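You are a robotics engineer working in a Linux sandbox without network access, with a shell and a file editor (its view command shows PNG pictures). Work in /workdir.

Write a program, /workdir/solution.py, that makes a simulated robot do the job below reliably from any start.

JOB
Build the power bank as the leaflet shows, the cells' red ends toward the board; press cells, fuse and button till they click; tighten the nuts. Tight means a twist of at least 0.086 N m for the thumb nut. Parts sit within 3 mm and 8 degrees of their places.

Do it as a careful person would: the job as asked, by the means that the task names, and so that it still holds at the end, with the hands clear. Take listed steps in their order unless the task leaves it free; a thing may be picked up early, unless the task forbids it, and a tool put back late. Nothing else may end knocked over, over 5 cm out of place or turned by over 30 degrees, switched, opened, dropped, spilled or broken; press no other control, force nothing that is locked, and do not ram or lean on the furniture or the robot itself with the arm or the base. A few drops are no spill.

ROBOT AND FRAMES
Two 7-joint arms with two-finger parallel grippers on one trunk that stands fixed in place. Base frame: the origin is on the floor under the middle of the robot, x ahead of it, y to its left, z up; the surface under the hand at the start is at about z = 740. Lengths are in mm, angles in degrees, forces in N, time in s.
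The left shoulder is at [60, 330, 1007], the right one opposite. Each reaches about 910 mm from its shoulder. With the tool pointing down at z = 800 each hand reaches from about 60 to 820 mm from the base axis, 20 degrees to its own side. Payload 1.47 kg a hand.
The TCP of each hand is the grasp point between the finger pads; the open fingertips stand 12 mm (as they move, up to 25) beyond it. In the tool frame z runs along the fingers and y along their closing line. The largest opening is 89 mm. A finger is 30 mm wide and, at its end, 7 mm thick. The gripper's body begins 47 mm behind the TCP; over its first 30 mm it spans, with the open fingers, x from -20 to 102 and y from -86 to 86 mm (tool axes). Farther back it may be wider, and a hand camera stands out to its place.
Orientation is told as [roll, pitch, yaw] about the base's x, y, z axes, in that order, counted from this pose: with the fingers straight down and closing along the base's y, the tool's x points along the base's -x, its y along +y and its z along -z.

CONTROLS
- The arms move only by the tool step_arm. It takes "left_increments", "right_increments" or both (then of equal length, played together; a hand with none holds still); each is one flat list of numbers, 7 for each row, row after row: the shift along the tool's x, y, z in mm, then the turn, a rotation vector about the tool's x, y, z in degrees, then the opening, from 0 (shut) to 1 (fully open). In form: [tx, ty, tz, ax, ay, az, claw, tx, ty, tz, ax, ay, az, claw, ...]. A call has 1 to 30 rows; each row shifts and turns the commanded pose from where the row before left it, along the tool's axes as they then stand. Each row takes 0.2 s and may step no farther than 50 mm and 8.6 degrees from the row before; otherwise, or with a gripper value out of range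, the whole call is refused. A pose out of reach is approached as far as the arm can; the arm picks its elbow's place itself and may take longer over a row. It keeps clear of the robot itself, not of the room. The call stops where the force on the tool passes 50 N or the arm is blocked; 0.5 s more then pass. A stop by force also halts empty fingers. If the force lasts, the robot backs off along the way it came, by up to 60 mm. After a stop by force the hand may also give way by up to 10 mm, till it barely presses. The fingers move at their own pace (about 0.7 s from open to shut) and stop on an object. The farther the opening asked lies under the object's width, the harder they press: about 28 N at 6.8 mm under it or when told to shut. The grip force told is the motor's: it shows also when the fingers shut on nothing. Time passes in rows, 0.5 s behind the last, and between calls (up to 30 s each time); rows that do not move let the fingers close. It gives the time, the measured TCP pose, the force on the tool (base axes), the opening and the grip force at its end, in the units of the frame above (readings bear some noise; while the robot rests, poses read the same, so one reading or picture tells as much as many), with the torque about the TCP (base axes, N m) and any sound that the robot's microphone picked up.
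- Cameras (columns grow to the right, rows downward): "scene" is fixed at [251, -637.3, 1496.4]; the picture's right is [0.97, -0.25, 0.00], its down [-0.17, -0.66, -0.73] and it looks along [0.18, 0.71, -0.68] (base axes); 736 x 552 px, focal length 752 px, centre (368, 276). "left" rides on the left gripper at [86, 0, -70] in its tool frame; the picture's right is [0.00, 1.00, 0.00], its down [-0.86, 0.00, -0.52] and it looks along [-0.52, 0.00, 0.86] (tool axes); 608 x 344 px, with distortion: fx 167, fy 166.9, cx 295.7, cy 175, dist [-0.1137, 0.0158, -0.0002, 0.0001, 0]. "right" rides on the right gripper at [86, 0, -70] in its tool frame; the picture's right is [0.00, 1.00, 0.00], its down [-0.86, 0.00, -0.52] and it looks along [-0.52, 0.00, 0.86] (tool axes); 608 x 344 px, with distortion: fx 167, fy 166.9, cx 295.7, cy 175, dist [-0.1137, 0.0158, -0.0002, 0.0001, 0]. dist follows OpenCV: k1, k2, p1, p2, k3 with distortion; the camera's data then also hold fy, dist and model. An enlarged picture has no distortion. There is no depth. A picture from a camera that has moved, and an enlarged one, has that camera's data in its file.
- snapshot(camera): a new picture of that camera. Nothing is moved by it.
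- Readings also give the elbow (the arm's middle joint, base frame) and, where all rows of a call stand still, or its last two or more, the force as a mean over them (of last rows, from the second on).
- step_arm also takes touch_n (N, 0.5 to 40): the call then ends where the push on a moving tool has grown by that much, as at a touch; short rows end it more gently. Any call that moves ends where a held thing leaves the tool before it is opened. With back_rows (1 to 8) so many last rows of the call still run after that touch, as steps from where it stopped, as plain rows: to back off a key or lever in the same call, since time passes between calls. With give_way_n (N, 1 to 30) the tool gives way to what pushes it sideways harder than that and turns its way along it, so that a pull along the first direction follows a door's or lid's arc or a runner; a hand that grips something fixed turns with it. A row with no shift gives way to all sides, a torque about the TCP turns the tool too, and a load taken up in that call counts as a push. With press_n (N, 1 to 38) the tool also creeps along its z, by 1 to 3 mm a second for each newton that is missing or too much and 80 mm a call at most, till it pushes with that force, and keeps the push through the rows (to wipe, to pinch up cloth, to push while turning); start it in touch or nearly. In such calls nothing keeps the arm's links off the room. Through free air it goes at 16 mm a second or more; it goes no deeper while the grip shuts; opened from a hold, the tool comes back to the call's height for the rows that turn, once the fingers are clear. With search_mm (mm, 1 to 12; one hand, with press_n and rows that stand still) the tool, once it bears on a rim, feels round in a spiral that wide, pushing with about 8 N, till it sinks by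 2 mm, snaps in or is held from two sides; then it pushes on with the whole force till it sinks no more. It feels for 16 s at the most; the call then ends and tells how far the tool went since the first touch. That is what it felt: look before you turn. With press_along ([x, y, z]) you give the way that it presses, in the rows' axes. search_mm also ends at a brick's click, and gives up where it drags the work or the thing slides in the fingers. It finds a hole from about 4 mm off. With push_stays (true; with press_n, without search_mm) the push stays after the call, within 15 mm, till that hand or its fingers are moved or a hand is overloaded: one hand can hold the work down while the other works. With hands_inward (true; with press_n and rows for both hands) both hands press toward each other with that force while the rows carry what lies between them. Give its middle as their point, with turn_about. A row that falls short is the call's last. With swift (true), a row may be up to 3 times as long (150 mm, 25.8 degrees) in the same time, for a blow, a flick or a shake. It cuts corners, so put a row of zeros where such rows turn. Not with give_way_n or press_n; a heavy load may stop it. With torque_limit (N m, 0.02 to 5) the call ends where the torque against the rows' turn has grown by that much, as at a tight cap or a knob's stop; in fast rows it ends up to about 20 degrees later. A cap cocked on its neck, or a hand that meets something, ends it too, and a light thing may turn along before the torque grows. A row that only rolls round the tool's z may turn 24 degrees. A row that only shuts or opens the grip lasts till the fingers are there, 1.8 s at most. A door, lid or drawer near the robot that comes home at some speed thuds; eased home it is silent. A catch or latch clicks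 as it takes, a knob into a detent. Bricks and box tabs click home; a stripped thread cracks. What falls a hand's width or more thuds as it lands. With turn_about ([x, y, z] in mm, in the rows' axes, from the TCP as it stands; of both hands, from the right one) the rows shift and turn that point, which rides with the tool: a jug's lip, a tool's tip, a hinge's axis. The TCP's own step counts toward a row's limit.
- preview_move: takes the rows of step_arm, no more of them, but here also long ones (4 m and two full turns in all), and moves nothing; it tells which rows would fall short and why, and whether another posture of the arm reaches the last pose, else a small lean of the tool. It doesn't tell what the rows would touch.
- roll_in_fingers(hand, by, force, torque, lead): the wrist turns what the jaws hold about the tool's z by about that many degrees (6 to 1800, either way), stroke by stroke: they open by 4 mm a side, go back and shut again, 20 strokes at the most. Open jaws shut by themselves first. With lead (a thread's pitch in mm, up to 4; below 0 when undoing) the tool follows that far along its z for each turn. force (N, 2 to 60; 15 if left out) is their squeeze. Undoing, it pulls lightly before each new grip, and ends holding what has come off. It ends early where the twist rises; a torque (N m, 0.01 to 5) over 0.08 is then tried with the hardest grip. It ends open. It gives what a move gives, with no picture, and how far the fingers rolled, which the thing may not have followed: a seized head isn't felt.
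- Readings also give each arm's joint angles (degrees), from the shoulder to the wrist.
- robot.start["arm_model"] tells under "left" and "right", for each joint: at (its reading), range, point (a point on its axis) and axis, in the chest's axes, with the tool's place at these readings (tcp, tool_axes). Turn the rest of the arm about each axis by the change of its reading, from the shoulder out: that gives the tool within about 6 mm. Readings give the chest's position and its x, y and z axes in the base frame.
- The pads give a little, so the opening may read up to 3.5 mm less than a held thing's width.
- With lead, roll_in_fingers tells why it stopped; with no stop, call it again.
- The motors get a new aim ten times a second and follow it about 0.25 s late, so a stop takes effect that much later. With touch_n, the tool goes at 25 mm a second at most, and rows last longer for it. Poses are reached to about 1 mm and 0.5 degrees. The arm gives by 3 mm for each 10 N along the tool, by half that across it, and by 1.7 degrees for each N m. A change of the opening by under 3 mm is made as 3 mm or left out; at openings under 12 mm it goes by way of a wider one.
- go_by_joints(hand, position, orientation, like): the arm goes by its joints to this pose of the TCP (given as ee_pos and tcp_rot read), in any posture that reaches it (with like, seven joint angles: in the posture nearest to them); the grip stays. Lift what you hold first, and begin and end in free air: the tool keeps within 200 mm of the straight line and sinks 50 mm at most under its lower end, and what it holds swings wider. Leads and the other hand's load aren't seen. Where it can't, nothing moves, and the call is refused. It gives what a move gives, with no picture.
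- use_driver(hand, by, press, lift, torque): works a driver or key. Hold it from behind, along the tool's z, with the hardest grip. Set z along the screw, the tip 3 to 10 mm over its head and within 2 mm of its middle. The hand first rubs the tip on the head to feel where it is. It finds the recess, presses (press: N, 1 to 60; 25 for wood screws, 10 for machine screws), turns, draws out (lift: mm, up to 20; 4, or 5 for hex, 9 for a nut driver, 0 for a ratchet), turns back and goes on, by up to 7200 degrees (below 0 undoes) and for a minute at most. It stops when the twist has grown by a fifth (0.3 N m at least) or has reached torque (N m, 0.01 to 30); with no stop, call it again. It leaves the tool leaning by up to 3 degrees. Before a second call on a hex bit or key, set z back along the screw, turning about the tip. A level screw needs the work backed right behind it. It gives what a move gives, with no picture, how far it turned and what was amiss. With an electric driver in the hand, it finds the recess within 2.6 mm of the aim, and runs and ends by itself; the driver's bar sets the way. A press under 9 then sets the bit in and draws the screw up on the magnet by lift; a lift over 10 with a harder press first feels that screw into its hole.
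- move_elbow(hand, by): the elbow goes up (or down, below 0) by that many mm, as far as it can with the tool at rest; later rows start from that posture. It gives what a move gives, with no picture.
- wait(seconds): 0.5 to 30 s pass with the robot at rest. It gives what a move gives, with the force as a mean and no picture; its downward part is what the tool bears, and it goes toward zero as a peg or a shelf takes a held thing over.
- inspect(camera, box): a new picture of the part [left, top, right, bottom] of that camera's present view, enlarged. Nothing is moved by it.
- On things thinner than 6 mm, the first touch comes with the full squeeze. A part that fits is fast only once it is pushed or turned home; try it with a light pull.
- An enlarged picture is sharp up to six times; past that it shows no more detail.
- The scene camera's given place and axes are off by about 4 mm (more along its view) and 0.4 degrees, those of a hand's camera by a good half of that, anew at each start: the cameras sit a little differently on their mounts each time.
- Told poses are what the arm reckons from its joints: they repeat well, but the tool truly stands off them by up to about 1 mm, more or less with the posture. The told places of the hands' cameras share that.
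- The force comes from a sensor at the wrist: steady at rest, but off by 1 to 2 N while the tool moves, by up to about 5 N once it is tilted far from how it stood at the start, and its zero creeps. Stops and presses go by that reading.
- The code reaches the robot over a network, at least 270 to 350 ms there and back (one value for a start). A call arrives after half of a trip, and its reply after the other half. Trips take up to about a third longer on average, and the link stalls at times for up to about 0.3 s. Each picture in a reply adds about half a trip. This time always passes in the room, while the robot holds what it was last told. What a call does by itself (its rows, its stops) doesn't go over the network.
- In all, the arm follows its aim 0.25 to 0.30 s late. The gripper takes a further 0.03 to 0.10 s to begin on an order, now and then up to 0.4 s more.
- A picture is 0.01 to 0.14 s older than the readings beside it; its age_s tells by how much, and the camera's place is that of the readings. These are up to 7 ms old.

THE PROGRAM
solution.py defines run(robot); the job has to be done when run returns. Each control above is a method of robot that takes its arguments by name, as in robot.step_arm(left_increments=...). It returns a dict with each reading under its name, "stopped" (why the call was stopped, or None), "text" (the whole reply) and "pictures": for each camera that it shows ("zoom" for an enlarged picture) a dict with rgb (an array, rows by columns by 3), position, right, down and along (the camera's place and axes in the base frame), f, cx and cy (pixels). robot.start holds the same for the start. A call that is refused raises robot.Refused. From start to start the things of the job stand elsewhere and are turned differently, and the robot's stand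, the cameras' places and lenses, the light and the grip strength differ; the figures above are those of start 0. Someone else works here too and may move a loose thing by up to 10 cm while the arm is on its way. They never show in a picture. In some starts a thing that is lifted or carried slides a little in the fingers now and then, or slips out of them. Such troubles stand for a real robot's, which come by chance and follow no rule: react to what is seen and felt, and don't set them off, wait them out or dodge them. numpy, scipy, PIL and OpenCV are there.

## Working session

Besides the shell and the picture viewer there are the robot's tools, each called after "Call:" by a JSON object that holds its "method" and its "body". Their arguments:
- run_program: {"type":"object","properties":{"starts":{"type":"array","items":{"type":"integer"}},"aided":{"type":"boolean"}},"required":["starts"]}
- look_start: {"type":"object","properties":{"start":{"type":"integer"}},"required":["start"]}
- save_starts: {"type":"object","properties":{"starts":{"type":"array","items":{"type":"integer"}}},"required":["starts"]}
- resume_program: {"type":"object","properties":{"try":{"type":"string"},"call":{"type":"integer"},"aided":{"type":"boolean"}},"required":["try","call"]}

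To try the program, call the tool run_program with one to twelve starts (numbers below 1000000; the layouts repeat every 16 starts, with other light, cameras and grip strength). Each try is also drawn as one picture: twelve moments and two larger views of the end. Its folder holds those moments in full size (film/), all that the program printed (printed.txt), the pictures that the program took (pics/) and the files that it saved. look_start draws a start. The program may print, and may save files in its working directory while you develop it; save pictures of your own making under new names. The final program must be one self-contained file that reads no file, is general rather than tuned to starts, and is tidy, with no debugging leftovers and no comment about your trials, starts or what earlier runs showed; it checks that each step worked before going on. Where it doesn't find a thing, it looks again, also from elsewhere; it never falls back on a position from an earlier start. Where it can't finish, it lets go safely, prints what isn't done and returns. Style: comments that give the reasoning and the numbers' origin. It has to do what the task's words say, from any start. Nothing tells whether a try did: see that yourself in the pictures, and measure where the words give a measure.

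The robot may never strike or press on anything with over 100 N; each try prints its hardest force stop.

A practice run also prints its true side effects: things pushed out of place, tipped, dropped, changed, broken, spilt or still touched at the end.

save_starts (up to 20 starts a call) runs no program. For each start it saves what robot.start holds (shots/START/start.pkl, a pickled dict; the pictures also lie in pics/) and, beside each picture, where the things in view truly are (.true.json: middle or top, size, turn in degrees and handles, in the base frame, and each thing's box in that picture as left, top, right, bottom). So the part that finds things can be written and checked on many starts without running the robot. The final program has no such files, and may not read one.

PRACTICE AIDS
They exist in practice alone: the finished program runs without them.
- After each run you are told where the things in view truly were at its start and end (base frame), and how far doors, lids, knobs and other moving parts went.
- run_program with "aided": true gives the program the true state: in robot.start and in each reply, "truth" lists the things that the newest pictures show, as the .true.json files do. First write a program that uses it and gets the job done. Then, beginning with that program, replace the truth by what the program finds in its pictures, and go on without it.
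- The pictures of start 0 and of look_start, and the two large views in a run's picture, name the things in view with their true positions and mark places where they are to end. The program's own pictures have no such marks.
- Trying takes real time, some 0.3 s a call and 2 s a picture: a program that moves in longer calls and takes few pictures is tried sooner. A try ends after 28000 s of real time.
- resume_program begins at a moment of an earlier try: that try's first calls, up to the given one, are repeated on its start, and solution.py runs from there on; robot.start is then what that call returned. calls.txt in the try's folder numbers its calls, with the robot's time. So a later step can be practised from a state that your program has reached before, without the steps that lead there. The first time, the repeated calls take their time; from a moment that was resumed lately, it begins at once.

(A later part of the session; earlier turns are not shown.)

View /workdir/pics/m.png

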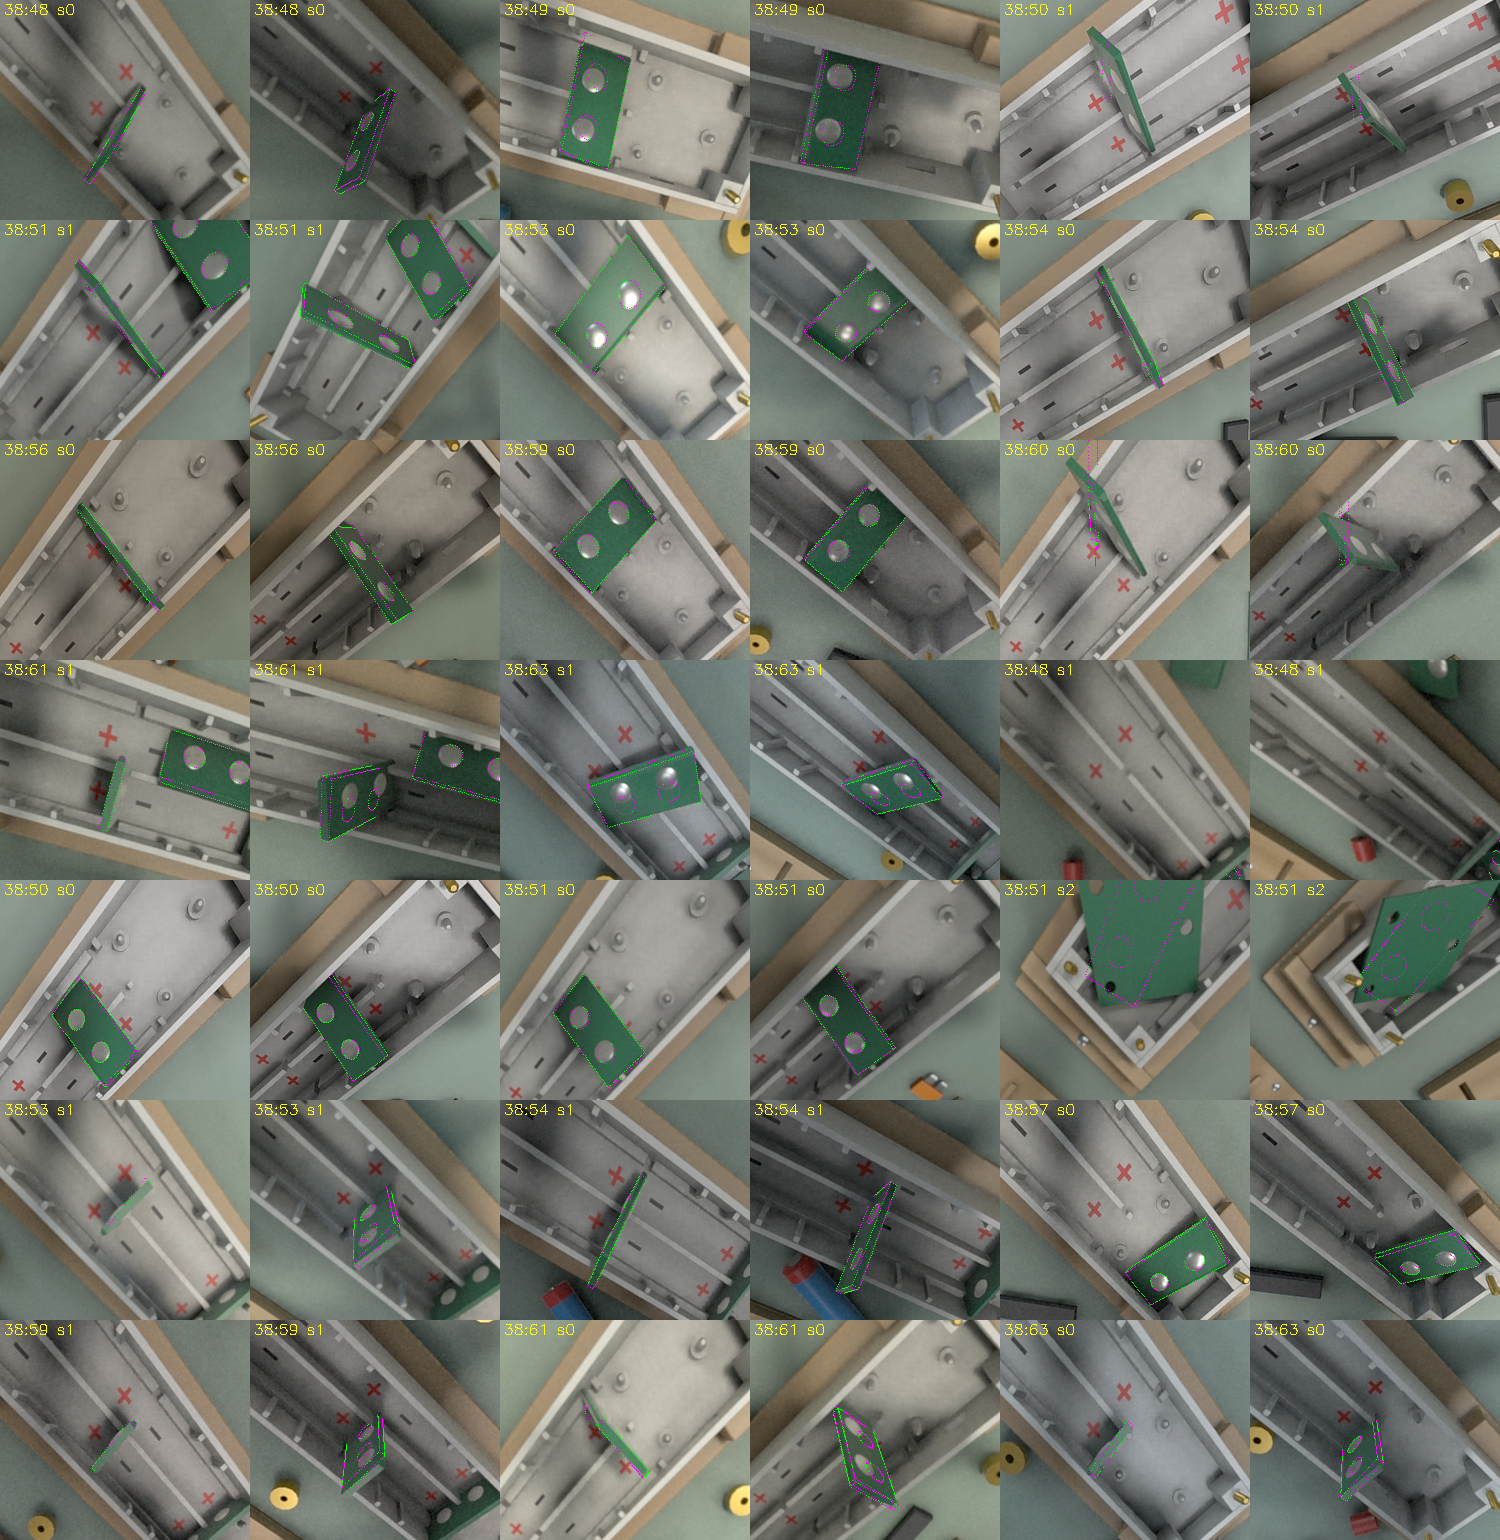

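```bash
cd /workdir && ls && wc -l sol/*.py && diff -r sol sol_037 | head -300
```

```text
build.py
cal10.pkl
dev.py
devpart.py
dm.py
e1.py
e2.py
e3.py
e31.py
e32.py
e33.py
e34.py
e37.py
e38.py
e39.py
e4.py
e5.py
ed.py
exp
fits.pkl
fl.sh
fm.py
geo.py
he0.npy
j2.py
lg.sh
looks.py
mont.py
nutrows.pkl
nuts.pkl
nutset.py
nutviews.pkl
o1.txt
o2.txt
off.py
pics
pl.sh
rp.py
runs
sb.sh
shots
show.py
sol
sol_029
sol_030
sol_031
sol_033
sol_034
sol_035
sol_036
sol_037
sol_final_031.py
sol_final_037.py
solution.py
start0
t1.py
t10.py
t11.py
t12.py
t13.py
t14.py
t15.py
t16.py
t17.py
t18.py
t19.py
t2.py
t20.py
t21.py
t22.py
t23.py
t24.py
t25.py
t26.py
t27.py
t28.py
t29.py
t3.py
t30.py
t31.py
t32.py
t33.py
t34.py
t35.py
t36.py
t37.py
t4.py
t40.py
t41.py
t42.py
t43.py
t44.py
t45.py
t46.py
t47.py
t48.py
t49.py
t5.py
t50.py
t51.py
t52.py
t53.py
t6.py
t7.py
t8.py
t9.py
ver.sh
x30.py
x31.py
x32.py
x33.py
x36.py
x38.py
   112 sol/01_head.py
   167 sol/02_models.py
   381 sol/03_vision.py
   220 sol/04_arm.py
   358 sol/05_kit.py
   107 sol/06_bench.py
   722 sol/07_job.py
  2067 total
diff -r sol/01_head.py sol_037/01_head.py
19d18
< from scipy import ndimage
106,110c105,106
<     """T shifted by step[:3] and turned about its own origin by step[3:], along the given axes. Takes stacks too."""
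<     T = T.copy()
<     T[..., :3, 3] += step[..., :3] @ axes.T
<     T[..., :3, :3] = Rotation.from_rotvec(step[..., 3:] @ axes.T, degrees=True).as_matrix() @ T[..., :3, :3]
<     return T
---
>     """T shifted by step[:3] and turned about its own origin by step[3:], along the given axes."""
>     return pose(T[:3, 3] + axes @ step[:3], turn(*(axes @ step[3:])) @ T[:3, :3])
diff -r sol/03_vision.py sol_037/03_vision.py
74,78d73
<     def covered(self, uv, tint):
<         """Which pixels show the view's own fingers, or a known thing of the colour that is looked for."""
<         known = self.hiders[:1] + [(model, T) for model, T in self.hiders if tint in model.colours]
<         return sample(np.any([silhouette(model, T, self) for model, T in known], 0).astype(np.uint8), uv) > 0
< 
132c127
<         self.seen = [v.inside(uv) & ~v.covered(uv, tint) for v, uv in zip(views, self.pixels)]
---
>         self.seen = [v.inside(uv) & ~self.covered(v, uv, tint) for v, uv in zip(views, self.pixels)]
138a134,142
>     @staticmethod
>     def covered(view, uv, tint):
>         """Where the view shows its own fingers, or a known thing of the colour that is looked for."""
>         known = view.hiders[:1] + [(model, T) for model, T in view.hiders if tint in model.colours]
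>         return sample(np.any([silhouette(model, T, view) for model, T in known], 0).astype(np.uint8), uv) > 0
> 
>     def each(self, name):
>         return np.array([sample(v.tint(name), uv) * seen for v, uv, seen in zip(self.views, self.pixels, self.seen)])
> 
141,142c145
<             each = [sample(v.tint(name), uv) * seen for v, uv, seen in zip(self.views, self.pixels, self.seen)]
<             self._layers[name] = np.take_along_axis(np.array(each), self.source[None], 0)[0]
---
>             self._layers[name] = np.take_along_axis(self.each(name), self.source[None], 0)[0]
271,295d273
< class Canvas:
<     """A square of 96 mm that faces a camera. It counts +1 where the view shows a colour, -1 where it shows
<     another, and nothing where a known thing may be in the way."""
<     SIZE, STEP = 80, 1.2
< 
<     def __init__(self, view, middle, tint):
<         sight = middle - view.camera[:3, 3]
<         self.camera = pose(view.camera[:3, 3], frame(np.cross(view.camera[:3, 1], sight), sight))
<         self.distance = np.linalg.norm(sight)
<         flat = (np.indices((self.SIZE, self.SIZE)).T.reshape(-1, 2) - self.SIZE / 2) * self.STEP
<         points = middle + flat @ self.camera[:3, :2].T
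<         uv = view.project(points)
<         worth = 2 * sample(view.tint(tint), uv) - 1
<         worth[view.covered(uv, tint) | ~view.inside(uv) | (view.hidden(points) & (worth < 0))] = 0
<         self.worth = worth.reshape(self.SIZE, self.SIZE)
< 
<     def scores(self, solid, poses):
<         """What the solid's silhouette counts at each pose."""
<         poses = inverse(self.camera) @ poses
<         q = solid.vertices() @ poses[:, :3, :3].transpose(0, 2, 1) + poses[:, None, :3, 3]
<         corners = (q[..., :2] / q[..., 2:] * self.distance / self.STEP + self.SIZE / 2) * 16  # in 16ths of a cell
<         return np.array([np.vdot(cv2.fillConvexPoly(np.zeros_like(self.worth), cv2.convexHull(c), 1, shift=4), self.worth)
<                          for c in np.round(corners).astype(np.int32)])
< 
< 
316c294,298
<     return nudged(np.tile(T, (len(grid), 1, 1)), grid[np.argsort(np.abs(grid).sum(1))], axes)
---
>     grid = grid[np.argsort(np.abs(grid).sum(1))]
>     poses = np.tile(T, (len(grid), 1, 1))
>     poses[:, :3, 3] += grid[:, :3] @ axes.T
>     poses[:, :3, :3] = Rotation.from_rotvec(grid[:, 3:] @ axes.T, degrees=True).as_matrix() @ T[:3, :3]
>     return poses
diff -r sol/05_kit.py sol_037/05_kit.py
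256,278d255
< def tumbled(kind, case, point, views):
<     """Fits of parts that lean at any angle in or against the case. Such a part lies where all views show its
<     colour; from there, ever smaller random steps bring its silhouette to cover that colour."""
<     body, random = kind.model.solids[0], np.random.default_rng(0)
<     grid = np.stack(np.mgrid[-45:46:2, -70:71:2, 8:66:2], -1) + [0, carry(inverse(case), point)[1], 0]
<     grid = carry(case, grid)
<     pixels = [view.project(grid) for view in views]
<     labels, count = ndimage.label(np.all([(sample(view.tint(body.tint), uv) > 0.5) & ~view.covered(uv, body.tint)
<                                           for view, uv in zip(views, pixels)], 0))
<     sizes = np.bincount(labels.ravel())[1:]
<     for label in [i + 1 for i in np.argsort(-sizes)[:2] if sizes[i] > 15]:
<         middle = grid[labels == label].mean(0)
<         canvases = [Canvas(view, middle, body.tint) for view in views]
<         poses = np.array([pose(middle, axes) for axes in Rotation.random(2000, random).as_matrix()])
<         for reach in np.geomspace(4, 0.4, 12):
<             best = poses[np.argsort(-sum(canvas.scores(body, poses) for canvas in canvases))[:round(10 * reach)]]
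<             poses = np.repeat(best, 1000 // len(best), 0)
<             poses = np.vstack([best, nudged(poses, random.normal(0, reach, (len(poses), 6)) * [1, 1, 1, 3, 3, 3])])
<         centre = at(*body.vertices().mean(0))  # a half turn about it leaves the silhouette the same
<         flips = [best[0] @ centre @ pose(axes=turn(*180 * axis)) @ inverse(centre) for axis in (0 * X, X, Y, UP)]
<         yield max((refine(kind.model, T, views, (2, 2, 2, 4, 4, 4)) for T in flips), key=lambda fit: fit.match)
< 
< 
```

```bash
cd /workdir && cat sol/07_job.py
```

```text
# ---------------------------------------------------------------- the job

# The outermost points of the gripper and its camera in the tool's frame, from the task's measures.
HAND = np.array([(x, side * y, z) for side in (-1, 1)
                 for x, y, z in ((108, 28, -47), (20, 86, -47), (-20, 86, -47), (15, 22, 25), (-15, 22, 25))], float)


@dataclass
class Grasp:
    cost: float
    arm: Arm
    grip: Grip
    tool: np.ndarray
    opening: float
    part: np.ndarray  # the part's pose, out of its symmetric ones, that the grip refers to
    blocked: bool = False  # a finger is likely to land on something


def squared(pose_in_hand, grip):
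    """A part's pose between the pads once they have centred and aligned it."""
    across = pose_in_hand[:3, :3] @ grip.across
    return pose(pose_in_hand[:3, 3] * [1, 0, 1], swivel(across, Y * np.sign(across[1])) @ pose_in_hand[:3, :3])


class Job:
    def __init__(self, robot):
        self.arms = [Arm(robot, "right"), Arm(robot, "left")]
        self.robot, self.done, self.surveys = robot, [], 0
        self.bench, self.leaflet_x = None, np.inf
        self.hints = []   # places to look at first for the present step's part
        self.failed = []  # grasps on it that came to nothing
        self.drags = 0    # how often it was dragged
        self.laid = []    # places where parts were set down
        self.slots = []   # places where plates stood in their rack
        self.fast = set()  # steps whose part needs no more pushing or turning

    def other(self, arm):
        return self.arms[arm is self.arms[0]]

    def intrusion(self, T):
        """How far the hand comes too near to the leaflet, which leans back by 31 degrees from its foot."""
        points = carry(T, HAND)
        return max(0.0, (points[:, 0] - (self.leaflet_x - 8 + 0.55 * (points[:, 2] - TABLE_Z))).max())

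    def strain(self, arm, T):
        return np.inf if self.intrusion(T) else arm.strain(T)

    def go(self, arm, goal, opening=None):
        self.other(arm).park()
        arm.travel(goal, opening)

    def built(self, arm, but=None):
        """The models of what has been put together so far, with their poses."""
        things = [(CASE, arm.case)] + [(step.kind.model, arm.case @ step.seat) for step in self.done]
        return [thing for thing in things if thing[0] is not but]

    # ------------------------------------------------------------ getting to know the place

    def survey(self):
        """Maps the bench from high up. Glare, shadows and the seam between the two hands' views can each hide
        a part, so each map is made from another place."""
        (x, y), views = ((500, 0), (400, 55), (590, -55))[self.surveys % 3], []
        self.surveys += 1
        for arm in self.arms:
            arm.rise()
        for arm in sorted(self.arms, key=lambda a: a.parked):
            arm.travel(tool_at(x, y + 200 * arm.side, 1040, 90 * arm.side), OPEN)
        for arm in self.arms:
            seam = y * arm.side
            own = [arm.eye.look([(a, b * arm.side, TABLE_Z) for a in xs for b in ys])
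                   for xs in ((160, 520), (500, 860)) for ys in ((seam - 10, 200), (190, 400))]
            if arm.eye.table_colour is None:
                arm.eye.table_colour = table_colour(own)
            views += own
        self.bench = Bench(views)

    def find_kit(self):
        for _ in range(3):
            self.survey()
            case = self.bench.case_guess()
            if case is not None:
                self.leaflet_x = self.bench.leaflet_foot(case)
                note("case", case[:3, 3], "leaflet", self.leaflet_x)  # dev
                with suppress(Setback):
                    for arm in self.arms:
                        case = self.calibrate(arm, case)
                    return
        raise Stuck("the case was not found")

    def calibrate(self, arm, case):
        """Corrects the arm's camera from four sides of the case, and feels how high the case's rim is."""
        views = []
        for roll, height in ((-120, 165), (-40, 95), (40, 165), (120, 95))[::1 if arm.joints[6] < 0 else -1]:
            heading = bearing(case[:3, 3] - arm.shoulder)
            self.go(arm, tool_at(*case[:2, 3], TABLE_Z + height, heading + arm.side * (roll + 180)), OPEN)
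            views.append(arm.eye.look(square(carry(case, (0, 0, 20)), 60)))
        fits = [[find_case(case @ at(yaw=yaw), view, rough=True) for view in views] for yaw in (0, 180)]
        fits = max(fits, key=lambda both: sum(fit.match for fit in both))  # which end is the board's
        middle = np.median([fit.pose[:3, 3] for fit in fits], 0)
        case = at(*middle[:2], TABLE_Z, bearing(sum(fit.pose[:3, 0] for fit in fits)))
        case = calibrate(arm.eye, views, fits, case)
        fits = [find_case(case, view) for view in views]
        if np.median([fit.match for fit in fits]) < 0.45:
            raise Setback("the case could not be made out")
        note("cal fits", [round(f.match, 2) for f in fits], case[:3, 3], bearing(case[:3, 0]))  # dev
        rim = carry(case, (-26.5, 24, RIM + fingertip(0)))
        touch = min((tool_at(*rim, bearing(case[:3, 0]) + yaw) for yaw in (0, 180)), key=arm.strain)
        arm.travel(arm.above(touch), 0)
        if not arm.feel(raised(touch, -5), 11):
            raise Setback("the case is not where it was seen")
        arm.table_z = TABLE_Z + arm.tool[2, 3] - rim[2]
        arm.rise()
        arm.case = calibrate(arm.eye, views, fits, raised(case, arm.table_z - case[2, 3]))
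        note("calibrated", arm.hand, arm.table_z, six(arm.eye.correction), six(arm.case))  # dev
        return case

    # ------------------------------------------------------------ finding a part and a way to grip it

    def look_down(self, kind, point, arms):
        """Two views: from straight above for the room round a part, and from aside for depth and to avoid glare."""
        height, half = (190, 125) if kind is COVERS else (115, 62)
        options = []
        for arm, yaw, short in product(arms, range(0, 360, 15), (0, 40, 80)):
            over = tool_at(*point[:2], TABLE_Z + height, yaw)
            T = at(*(-short * unit(arm.wrist(over) * [1, 1, 0]))) @ over @ at(x=-86)  # the camera rides 86 mm aside
            cost = self.strain(arm, T) + 0.3 * arm.parked + 3 * arm.shortfall(over).any() + short / 20
            for rank, aside in enumerate((at(x=86), at(30, 85), at(30, -85))):
                novelty = 0.2 * ((rank - self.surveys + 1) % 3)  # after each new map, another side comes first
                options.append((cost + self.strain(arm, T @ aside) + novelty, arm, T, aside))
        cost, arm, T, aside = min(options, key=lambda o: o[0])
        views = []
        for goal in (T, T @ aside) if cost < np.inf else ():
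            self.go(arm, goal, OPEN)
            views.append(arm.eye.look(square((*point[:2], TABLE_Z), half)))
        return arm, views

    def spot(self, step, point, arms):
        """Looks for a loose part near the point; gives the arm that saw it, its pose and the views, or None."""
        kind = step.kind
        arm, views = self.look_down(kind, point, arms)
        built, seat = self.built(arm), arm.case @ step.seat
        seen = [view.behind(built) for view in views]
        fits = parts_near(kind, point, seen, arm.table_z)
        if seen and span(point, seat[:3, 3]) < 25:
            fits = sorted([near_seat(kind, seat, seen, arm.table_z), *fits],
                          key=lambda fit: span(fit.pose[:3, 3], point) / 100 - fit.match)
        for fit in fits:
            for view in seen: note("spot", kind.name, six(fit.pose), fit.match, view=view, fits=[(kind.shown(fit.pose), fit.pose)])  # dev
            # The model of the fuse's holder has no slot, so a fuse in it would seem to lie within the board.
            others = built[:1] if kind is FUSES and self.seat_under(arm, kind, fit.pose) else built
            if fit.pose[0, 3] < self.leaflet_x - 5 and genuine(kind, fit, seen, arm.table_z, others):
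                return arm, fit.pose, views
        return None

    def locate(self, step):
        """Follows the hints and then the map's leads; when they run out, maps the bench anew."""
        case, last = self.arms[0].case, None
        for fresh in range(4):
            if fresh:
                self.survey()
            leads = self.bench.leads_for(step.kind, self.leaflet_x)
            leads.sort(key=lambda p: over_case(case, p, 6))
            if last is not None and leads:  # most likely it is the one nearest to where it was missed
                leads.insert(0, leads.pop(int(np.argmin([span(p, last) for p in leads[:4]]))))
            if last is not None and over_case(case, last, 20):  # the map shows little of what has fallen in there
                self.hints = [last]
            if fresh == 1 and step.kind.model is PLATE:  # nor of a thin plate in the shade of its rack
                self.hints = self.slots[-1:] + self.hints
            for _ in range(len(self.hints) + min(len(leads), 5)):
                point = self.hints.pop() if self.hints else leads.pop(0)
                found = self.spot(step, point, self.arms)
                if found and span(found[1][:3, 3], point) > 35:  # the views show too little of what is round it
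                    found = self.spot(step, found[1][:3, 3], self.arms) or found
                if found:
                    leads[:] = [p for p in leads if span(p, found[1][:3, 3]) > 15]
                    return found
                last = point if last is None else last
                if not fresh:
                    break
        raise Stuck(f"no {step.kind.name} was found")

    def seat_strain(self, arm, step, hold):
        """The least strain with which a part that is held so goes into its seat, and its turn there."""
        tools = [(step.seat @ S @ hold, S) for S in step.kind.symmetries()]
        return min(((self.strain(arm, arm.case @ T) if abs(T[0, 3]) < step.widest else np.inf, S) for T, S in tools),
                   key=lambda o: o[0])

    def grasps(self, step, T, arms):
        """All grasps that the arms can do on a part at T, obstacles aside. Their costs only rank them: an awkward
        posture or a tight gap counts about 1, a second round of handling 4, a likely collision 5 or more."""
        kind = step.kind
        for grip in kind.grips:
            parts = [T @ S for S in kind.symmetries()]
            upward = [P[2, :3] @ grip.up for P in parts]
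            least = max(upward) - 1e-3 - (1 - max(upward)) * (grip.up[2] > 0)
            parts = [P for P, up in zip(parts, upward) if up > max(0.75, least)]  # it may lean by some 40 degrees
            for arm in arms if parts else []:
                for hold, cost in grip.holds():
                    if grip.use == "seat":
                        cost += self.seat_strain(arm, step, hold)[0]
                    elif grip.then and grip.then.use == "seat":
                        cost += min(self.seat_strain(self.other(arm), step, h)[0] for h, _ in grip.then.holds())
                    # Any grip will do to shift a part to where a better one can be had.
                    use = "shift" if cost == np.inf else grip.use
                    cost = (0.5 if cost == np.inf else cost) + 4 * (use == "shift")
                    for P in parts:
                        tool, lean = self.leaning(arm, P, hold, grip.width)
                        total = cost + self.strain(arm, tool) + lean
                        if total < np.inf and (use == "shift" or not lean):
                            yield Grasp(total, arm, replace(grip, use=use), tool, 0, P)

    def leaning(self, arm, part, hold, width):
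        """The tool's pose, and a cost. Out of an upright tool's range, or near the leaflet, it leans about the part:
        straight back, or better about the closing line, which keeps both pads level."""
        tool, tip = part @ hold, fingertip(width)
        shift = arm.shortfall(tool) - 2 * self.intrusion(tool) * X  # the wrist gives way twice as far as the hand
        pivot = at(x=np.clip(inverse(hold)[0, 3], -13, 13), z=tip)
        corners = [(x, y, tip) for x in (-15, 15) for y in (-width / 2 - 10, width / 2 + 10)]
        options = [(tool, 0.0)]
        for way in (unit(shift), tool[:3, 0] * np.sign(tool[:3, 0] @ shift)) if shift.any() else ():
            least = np.degrees(shift @ shift / (way @ shift + 1e-9) / (WRIST + tip))
            for angle in np.arange(min(least, 25) + 0.5, 24, 2):
                leant = nudged(tool @ pivot, np.array([0, 0, 0, *(angle * unit(np.cross(UP, way)))])) @ inverse(pivot)
                leant = raised(leant, max(0.0, arm.table_z + 0.2 - carry(leant, corners)[:, 2].min()))
                if self.strain(arm, leant) < np.inf:
                    lost, askew = (leant @ pivot - tool @ pivot)[2, 3], np.degrees(abs(leant[2, 1] - tool[2, 1]))
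                    options.append((leant, 0.1 + angle / 20 + lost + askew / 2))
                    break
        return min(options, key=lambda o: self.strain(arm, o[0]) + o[1])

    def plan(self, step, T, relief, arms, present):
        """The best grasp that leaves the fingers clear of what lies round the part."""
        best = None
        for grasp in sorted(self.grasps(step, T, arms), key=lambda g: g.cost):
            if best and grasp.cost > best.cost:
                break
            grasp.cost += 0.6 * (grasp.arm is not present)
            # What stopped the fingers once will do so wherever they come down on the same ground.
            tried = [old.opening for old in self.failed if abs(old.tool[:3, 0] @ grasp.tool[:3, 0]) > 0.97
                     and (np.abs(carry(inverse(old.tool), grasp.tool[:3, 3])[:2]) < (14, 5)).all()]
            for gap, tight in ((4.5, 0), (2.8, 0.4), (1.6, 1.0)):
                opening = max(grasp.grip.width + 2 * gap, 12.5)  # narrower openings are reached by way of a wide one
                hits, near = (relief.buried(carry(grasp.tool, finger_soles(grasp.grip.width, opening, margin))).sum()
                              for margin in (0, 2))
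                cost = grasp.cost + tight + min(near, 20) / 25 + (5 + hits / 10 if hits > 3 else hits / 2)
                cost += sum(6 if opening > old - 1 else 2 for old in tried)  # narrower fingers may yet get by
                if best is None or cost < best.cost:
                    best = replace(grasp, cost=cost, opening=opening, blocked=hits > 3 or bool(tried))
        if best is None:
            raise Setback("it lies so that no hand can take it")
        note("plan", best.arm.hand, best.grip.use, best.cost, best.opening, best.tool[:3, 3], tool_yaw(best.tool), relief=(relief, best))  # dev
        return best

    def relief(self, arm, kind, T, views):
        return Relief(views[0], kind, T, self.bench, arm.table_z, self.built(arm), self.slots)

    def aim_at(self, step, grasp, arm, T, views):
        """Brings the grasp's hand over the part that this arm saw at T. Gives the grasp anew, measured from there."""
< truncated lines 259-436 >
...eating a part

    def sight(self, arm, step, view):
        """The step's seat as this view shows it. The case has play in its jig, so it is measured each time."""
        seat = arm.case @ step.seat
        if step.kind is NUTS:  # the cover hides the case, but the studs stand out
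            stud = pose((*seat[:2, 3], arm.case[2, 3]), arm.tool[:3, :3] @ DOWN)
            T, _ = search(STUD, around(stud, (3, 3, 0, 0, 0, 0), (0.3,) * 6), [view], 0.4)
            fit = refine(STUD, T, [view], (3, 3, 0.1, 0.1, 0.1, 0.1), stud, windows=(0.6, 0.4, 0.3))
            seat[:2, 3] = fit.pose[:2, 3]
            model = STUD  # dev
        elif step.kind in (FUSES, CAPS):  # the board has play on its pegs
            board, view = arm.case @ BOARD_SEAT, view.behind(self.built(arm, BOARD))
            T, _ = search(BOARD, around(board, (2.5, 2.5, 0, 0, 0, 2), (0.5, 0.5, 1, 1, 1, 1)), [view], 0.6)
            fit = refine(BOARD, T, [view], (3, 3, 0.3, 0.1, 0.1, 2), board)
            seat = fit.pose @ inverse(BOARD_SEAT) @ step.seat
            model = BOARD  # dev
        else:
            fit = find_case(arm.case, view.behind(self.built(arm, CASE)))
            arm.case = fit.pose if fit.match > 0.3 else arm.case
            seat = arm.case @ step.seat
            model = CASE  # dev
        note("sight", six(fit.pose), fit.match, view=view if model is STUD else view.behind(self.built(arm, model)), fits=[(model, fit.pose)])  # dev
        if fit.match < 0.3:
            raise Setback("its seat could not be made out")
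        return seat

    def beside_case(self, arm, goal):
        """A place level with goal but over the table, so that what slips on the way does not fall into the case."""
        here, there = (carry(inverse(arm.case), T[:3, 3]) for T in (arm.aim, goal))
        ways = [at(*(arm.case[:3, 0] * (x - there[0]))) @ goal for x in np.copysign(65, here[0]) * np.array([1, -1])]
        return next((T for T in ways if self.strain(arm, T) < np.inf), goal)

    def look_in(self, arm, step, S):
        """One view shows both the held part and its seat. Gives the tool's pose that brings them together."""
        kind, held = step.kind, arm.held
        seat = arm.case @ step.seat @ S
        goal = arm.above(seat @ inverse(held.pose), CARRY_Z + 12 * (kind is NUTS))
        if kind is COVERS:  # it would hide the case
            goal = at(*(75 * seat[:2, 1])) @ goal
        elif not over_case(arm.case, arm.aim[:3, 3], 45):
            self.go(arm, self.beside_case(arm, goal))
        self.go(arm, goal)
        points = np.vstack([square(seat[:3, 3], 105 if kind is COVERS else 12 if kind is NUTS else 30),
                            carry(arm.tool @ held.pose, kind.model.corners)])
        view = arm.eye.look(points)
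        # Across the pads it lies where they are, and along them where it was gripped; it may have slid down.
        T, axes = view.tool @ held.pose, view.tool[:3, :3]
        slid, _ = search(kind.model, around(T, (0, 0.5, 6, 0, 0, 0), (0.5,) * 6, axes), [view], 0.6)
        fit = refine(kind.model, slid, [view], (0.6 if kind is COVERS else 0.2, 0.3, 2, 0.03, 0.1, 0.03), T, axes)
        note("in hand", six(held.pose), six(inverse(view.tool) @ fit.pose), fit.match, view=view, fits=[(kind.model, fit.pose)])  # dev
        if fit.match < 0.2:
            raise Setback("it has turned in the fingers")
        held.pose = inverse(view.tool) @ fit.pose
        return self.sight(arm, step, view.behind([(kind.model, view.tool @ held.pose)])) @ S @ inverse(held.pose)

    def put_in(self, arm, step):
        """Lowers the held part into its seat; where it catches, looks again and tries a little aside."""
        kind, arm.clicked = step.kind, False
        hold = inverse(arm.held.pose)
        S = self.seat_strain(arm, step, hold)[1]
        if kind is NUTS:  # with the wrist wound up for a long first stroke
            S = min(kind.symmetries(), key=lambda S: abs(arm.roll(arm.case @ step.seat @ S @ hold) - 120 * arm.side))
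        for aside in ((0, 0), (0, 0), (0.7, 0), (-0.7, 0), (0, 0.7), (0, -0.7), (1.4, 0), (-1.4, 0)):
            home = self.look_in(arm, step, S) @ at(*aside)
            end = raised(home, max(-2.0, arm.case[2, 3] + step.lowest_tip + fingertip(arm.opening) - home[2, 3]))
            arm.follow(between(arm.aim, raised(home, arm.left(home) - 4), 20))
            arm.feel(end, kind.slack + 10)
            note("lowered", arm.left(home), (inverse(home) @ arm.tool)[:3, 3])  # dev
            if kind is NUTS and arm.left(home) > kind.slack:  # it stands on the stud's tip
                arm.press(6, search_mm=2)
            if min(arm.left(home), arm.left(end)) > (1.0 if step.lowest_tip else kind.slack):
                continue
            if kind is FUSES and not self.start_fuse(arm):
                continue
            # The fuse and the cap would topple if they were let go before they are in.
            if kind not in (FUSES, CAPS) or self.click(arm, step) or (kind is FUSES and -5 < arm.left(home) < 2.5):
                return home @ arm.held.pose
        raise Setback("it would not go into its seat")

    @staticmethod
    def start_fuse(arm):
        """Tips the board with the blades, leans with it, and feels whether they enter the slot."""
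        arm.press(4)
        tips = arm.aim @ arm.held.pose @ at(z=FUSE.corners[:, 2].min())
        lean = np.append([0, 0, 0], BOARD_TIP * (arm.case @ BOARD_HINGE)[:3, 1])
        arm.press(4, [nudged(tips, lean * t) @ inverse(tips) @ arm.aim for t in np.linspace(0.2, 1, 5)])
        start = arm.tool
        arm.press(14)
        note("fuse sank", -arm.left(start), (inverse(start) @ arm.tool)[:3, 3])  # dev
        if arm.clicked or arm.left(start) < -1.2:  # on the holder's top it sinks by 0.6 mm at most, in the slot by 1.7
            return True
        arm.move(backed(arm.aim, 12))  # a harder push would squeeze it out of the fingers
        return False

    def click(self, arm, step):
        """Pushes harder and harder till the part clicks, then eases off. Tells whether it did."""
        for force in step.kind.forces:
            if not arm.clicked:
                arm.press(force)
        arm.press(2)
        return arm.clicked

    def over_seat(self, arm, point):
        """The tool at this point, closing across the case, whichever way round is nearer."""
        return min((tool_at(*point, bearing(arm.case[:3, 0]) + yaw) for yaw in (-90, 90)),
                   key=lambda T: arm.strain(T) + abs(wrap(tool_yaw(T) - tool_yaw(arm.aim))) / 90)

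    def push(self, arm, step, T):
        """Pushes a part that lies in its seat home with the shut fingertips; if it won't go, a little further along."""
        height = carry(T, step.kind.model.corners)[:, 2].max() + fingertip(0)
        top = self.over_seat(arm, (*(T[:2, 3] - step.inset * arm.case[:2, 0]), height))
        arm.follow(between(arm.aim, raised(arm.aim, max(1.0, 35 - arm.left(top))), 14))
        arm.grip(0)
        for along in (0, 6, -6):
            arm.move(raised(top @ at(x=along), 12 if along else arm.left(top) - 2))
            if arm.feel(raised(top @ at(x=along), -4), 11) > step.kind.slack + 4:
                break
            if self.click(arm, step):
                return
        raise Setback("it did not click")

    def tighten(self, arm):
        """To a margin over the 0.086 N m asked. The thread is M4, 0.7 mm a turn, so six turns take the nut home."""
        if arm.held:  # till its thread has caught, it falls off as soon as it is let go
            arm.press(4, [arm.aim @ at(yaw=angle) for angle in range(8, 241, 8)])
            arm.grip(arm.opening + 8)
        stud = arm.tool[:2, 3]
        for height in (7.5, 5.5, 5, 5):  # of the fingertips over the cover; they follow the nut down by 2 mm a call
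            yaw = bearing(arm.wrist(arm.aim)) + 180  # the middle of the wrist's range
            start = tool_at(*stud, arm.case[2, 3] + COVER_TOP + height + fingertip(16), yaw)
            arm.glide(start)
            arm.move(start)
            reply = self.robot.roll_in_fingers(hand=arm.hand, by=1500, lead=0.7, torque=0.12)
            arm.read(reply)
            arm.aim, arm.asked = arm.tool, arm.opening
            if "torque asked" in (reply["stopped"] or ""):
                return
            if arm.opening < 20:
                arm.grip(25)
        raise Setback("it did not come tight")

    def check(self, arm, step):
        """Looks whether the part sits where it belongs."""
        kind, seat = step.kind, arm.case @ step.seat
        arm.asked = OPEN if kind is COVERS else arm.asked
        arm.rise()
        arm.travel(arm.above(tool_at(*seat[:3, 3], tool_yaw(arm.aim)), CARRY_Z + 15), OPEN)
        view = arm.eye.look(square(seat[:3, 3], 105 if kind is COVERS else 35))
        if kind not in (COVERS, NUTS):
            seat = self.sight(arm, step, view.behind([(kind.model, seat)]))
        view = view.behind(self.built(arm))
        T, _ = search(kind.model, around(seat, (2, 2, 0, 0, 0, 2), (0.5, 0.5, 1, 1, 1, 1)), [view], 0.6)
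        fit = refine(kind.model, T, [view], (2, 2, 0.3, 0.5, 0.5, 2), seat)
        note("check", six(inverse(seat) @ fit.pose), fit.match, colour_share(kind, fit.pose, [view]), view=view, fits=[(kind.model, fit.pose)])  # dev
        # The task allows 3 mm. A tight nut sits on its stud; there the case's play in the jig adds to what is seen.
        if fit.match < 0.25 or span(fit.pose[:3, 3], seat[:3, 3]) > (3.5 if kind is NUTS else 2.5):
            raise Setback("it does not sit right")

    # ------------------------------------------------------------ going through the leaflet

    def seat_under(self, arm, kind, T):
        """The open step, if any, in whose seat a part at T lies: it may have been left there or fallen into it."""
        for step in STEPS:
            if step.kind.model is kind.model and step not in self.done:
                highest = kind.slack if kind.forces or kind is NUTS else 2
                for off in (inverse(arm.case @ step.seat @ S) @ T for S in kind.symmetries()):
                    if (span(off[:3, 3], (0, 0)) < 3 and -3 < off[2, 3] < highest
                            and np.linalg.norm(rotation_vector(off[:3, :3])) < 7 + 180 / 24 * (kind.axis is not None)):
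                        return step
        return None

    def finish_in_place(self, arm, step, T):
        """Makes a part fast that was found in its seat."""
        if step not in self.fast and (step.kind.forces or step.kind is NUTS):
            tool = self.over_seat(arm, T[:3, 3])
            arm.travel(arm.above(tool), 25)
            arm.clicked = False
            if step.kind is NUTS:
                arm.feel(raised(tool, fingertip(25) - 1), 5)
                self.tighten(arm)
            else:
                self.push(arm, step, T)
            self.fast.add(step)

    def advance(self, step):
        """One round of work: the step's part is fitted, or else laid where a better grip on it can be had."""
        kind = step.kind
        arm, T, views = self.locate(step)
        self.hints = [T[:3, 3]]
        own = self.seat_under(arm, kind, T)
        if own:
            note("found in seat", STEPS.index(own))  # dev
            self.finish_in_place(arm, own, T)
            return self.done.append(own)
        self.fast.discard(step)
        if kind.shown(T) is SLOTTED_PLATE:
            self.slots.append(T[:3, 3])
        relief = self.relief(arm, kind, T, views)
        grasp = self.plan(step, T, relief, self.arms, arm)
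        if grasp.blocked and self.drags < 4:
            self.drags += 1
            if self.drag(arm, step, T, relief):
                return
        grasp = self.aim_at(step, grasp, arm, T, views)
        self.take(kind, grasp)
        arm, use = grasp.arm, grasp.grip.use
        if use == "turn":
            arm, use = self.hand_over(arm, step, grasp.grip.then), grasp.grip.then.use
        if use == "shift":
            return self.set_down(arm, step)
        T = self.put_in(arm, step)
        self.hints = [T[:3, 3]]
        if kind is NUTS:
            self.tighten(arm)
        else:
            arm.grip(max(arm.opening + (10 if kind is COVERS else 5.5), 12.5))
        if kind is CELLS:  # the fingers are too thick to reach down beside it
            self.push(arm, step, T)
        if kind.forces and not arm.clicked:  # a part that was held askew may click as it is let go
            raise Setback("it did not click")
        self.fast.add(step)
        self.check(arm, step)
        self.done.append(step)

    def let_go(self, step):
        """After a setback: hands apart and up, and what they still hold laid down."""
        for arm in self.arms:
            if arm.held and arm.opening < 1:
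                arm.held = None
            if arm.aim[2, 2] > -0.8 and not arm.held:
                arm.move(backed(arm.aim, 50))
            arm.rise()
        for arm in self.arms:
            if arm.held:
                self.set_down(arm, step)

    def do(self, step):
        """Works on a step till it is done; a fallen part may need several rounds of shifting and turning."""
        self.hints, self.failed, self.drags, setback = [], [], 0, False
        for _ in range(14):
            try:
                if setback:
                    self.let_go(step)
                    setback = False
                self.advance(step)
                if step in self.done:
                    return
            except Setback as trouble:
                print(f"{step.kind.name}: {trouble}")
                note("SETBACK", trouble); dev_setback()  # dev
                setback = True
                if isinstance(trouble, Dropped):
                    self.hints = [trouble.place]
        raise Stuck(f"the {step.kind.name} could not be fitted")

    def open_steps(self):
        return [step for step in STEPS if step not in self.done]

    def build(self):
        self.find_kit()
        while self.open_steps():
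            checkpoint(self)  # dev
            self.do(self.open_steps()[0])

    def withdraw(self):
        """Lays down what is still held, and takes the hands clear."""
        unfinished = self.open_steps()
        for _ in range(3 if unfinished else 0):  # laying a part down may itself meet with a setback
            with suppress(Setback):
                self.let_go(unfinished[0])
                break
        for arm in sorted(self.arms, key=lambda a: a.aim[2, 3]):
            arm.park()


def run(robot):
    robot = Recorder(robot)  # dev
    job = Job(robot)
    restore(job)  # dev
    for work in (job.build, job.withdraw):
        try:
            work()
        except Exception as trouble:  # whatever ends the work, the hands are still to let go and get clear
            print(f"Stopped: {trouble}.")
    missing = ", ".join(step.kind.name for step in job.open_steps())
    print(f"Not done: {missing}." if missing else "The power bank is built.")
```

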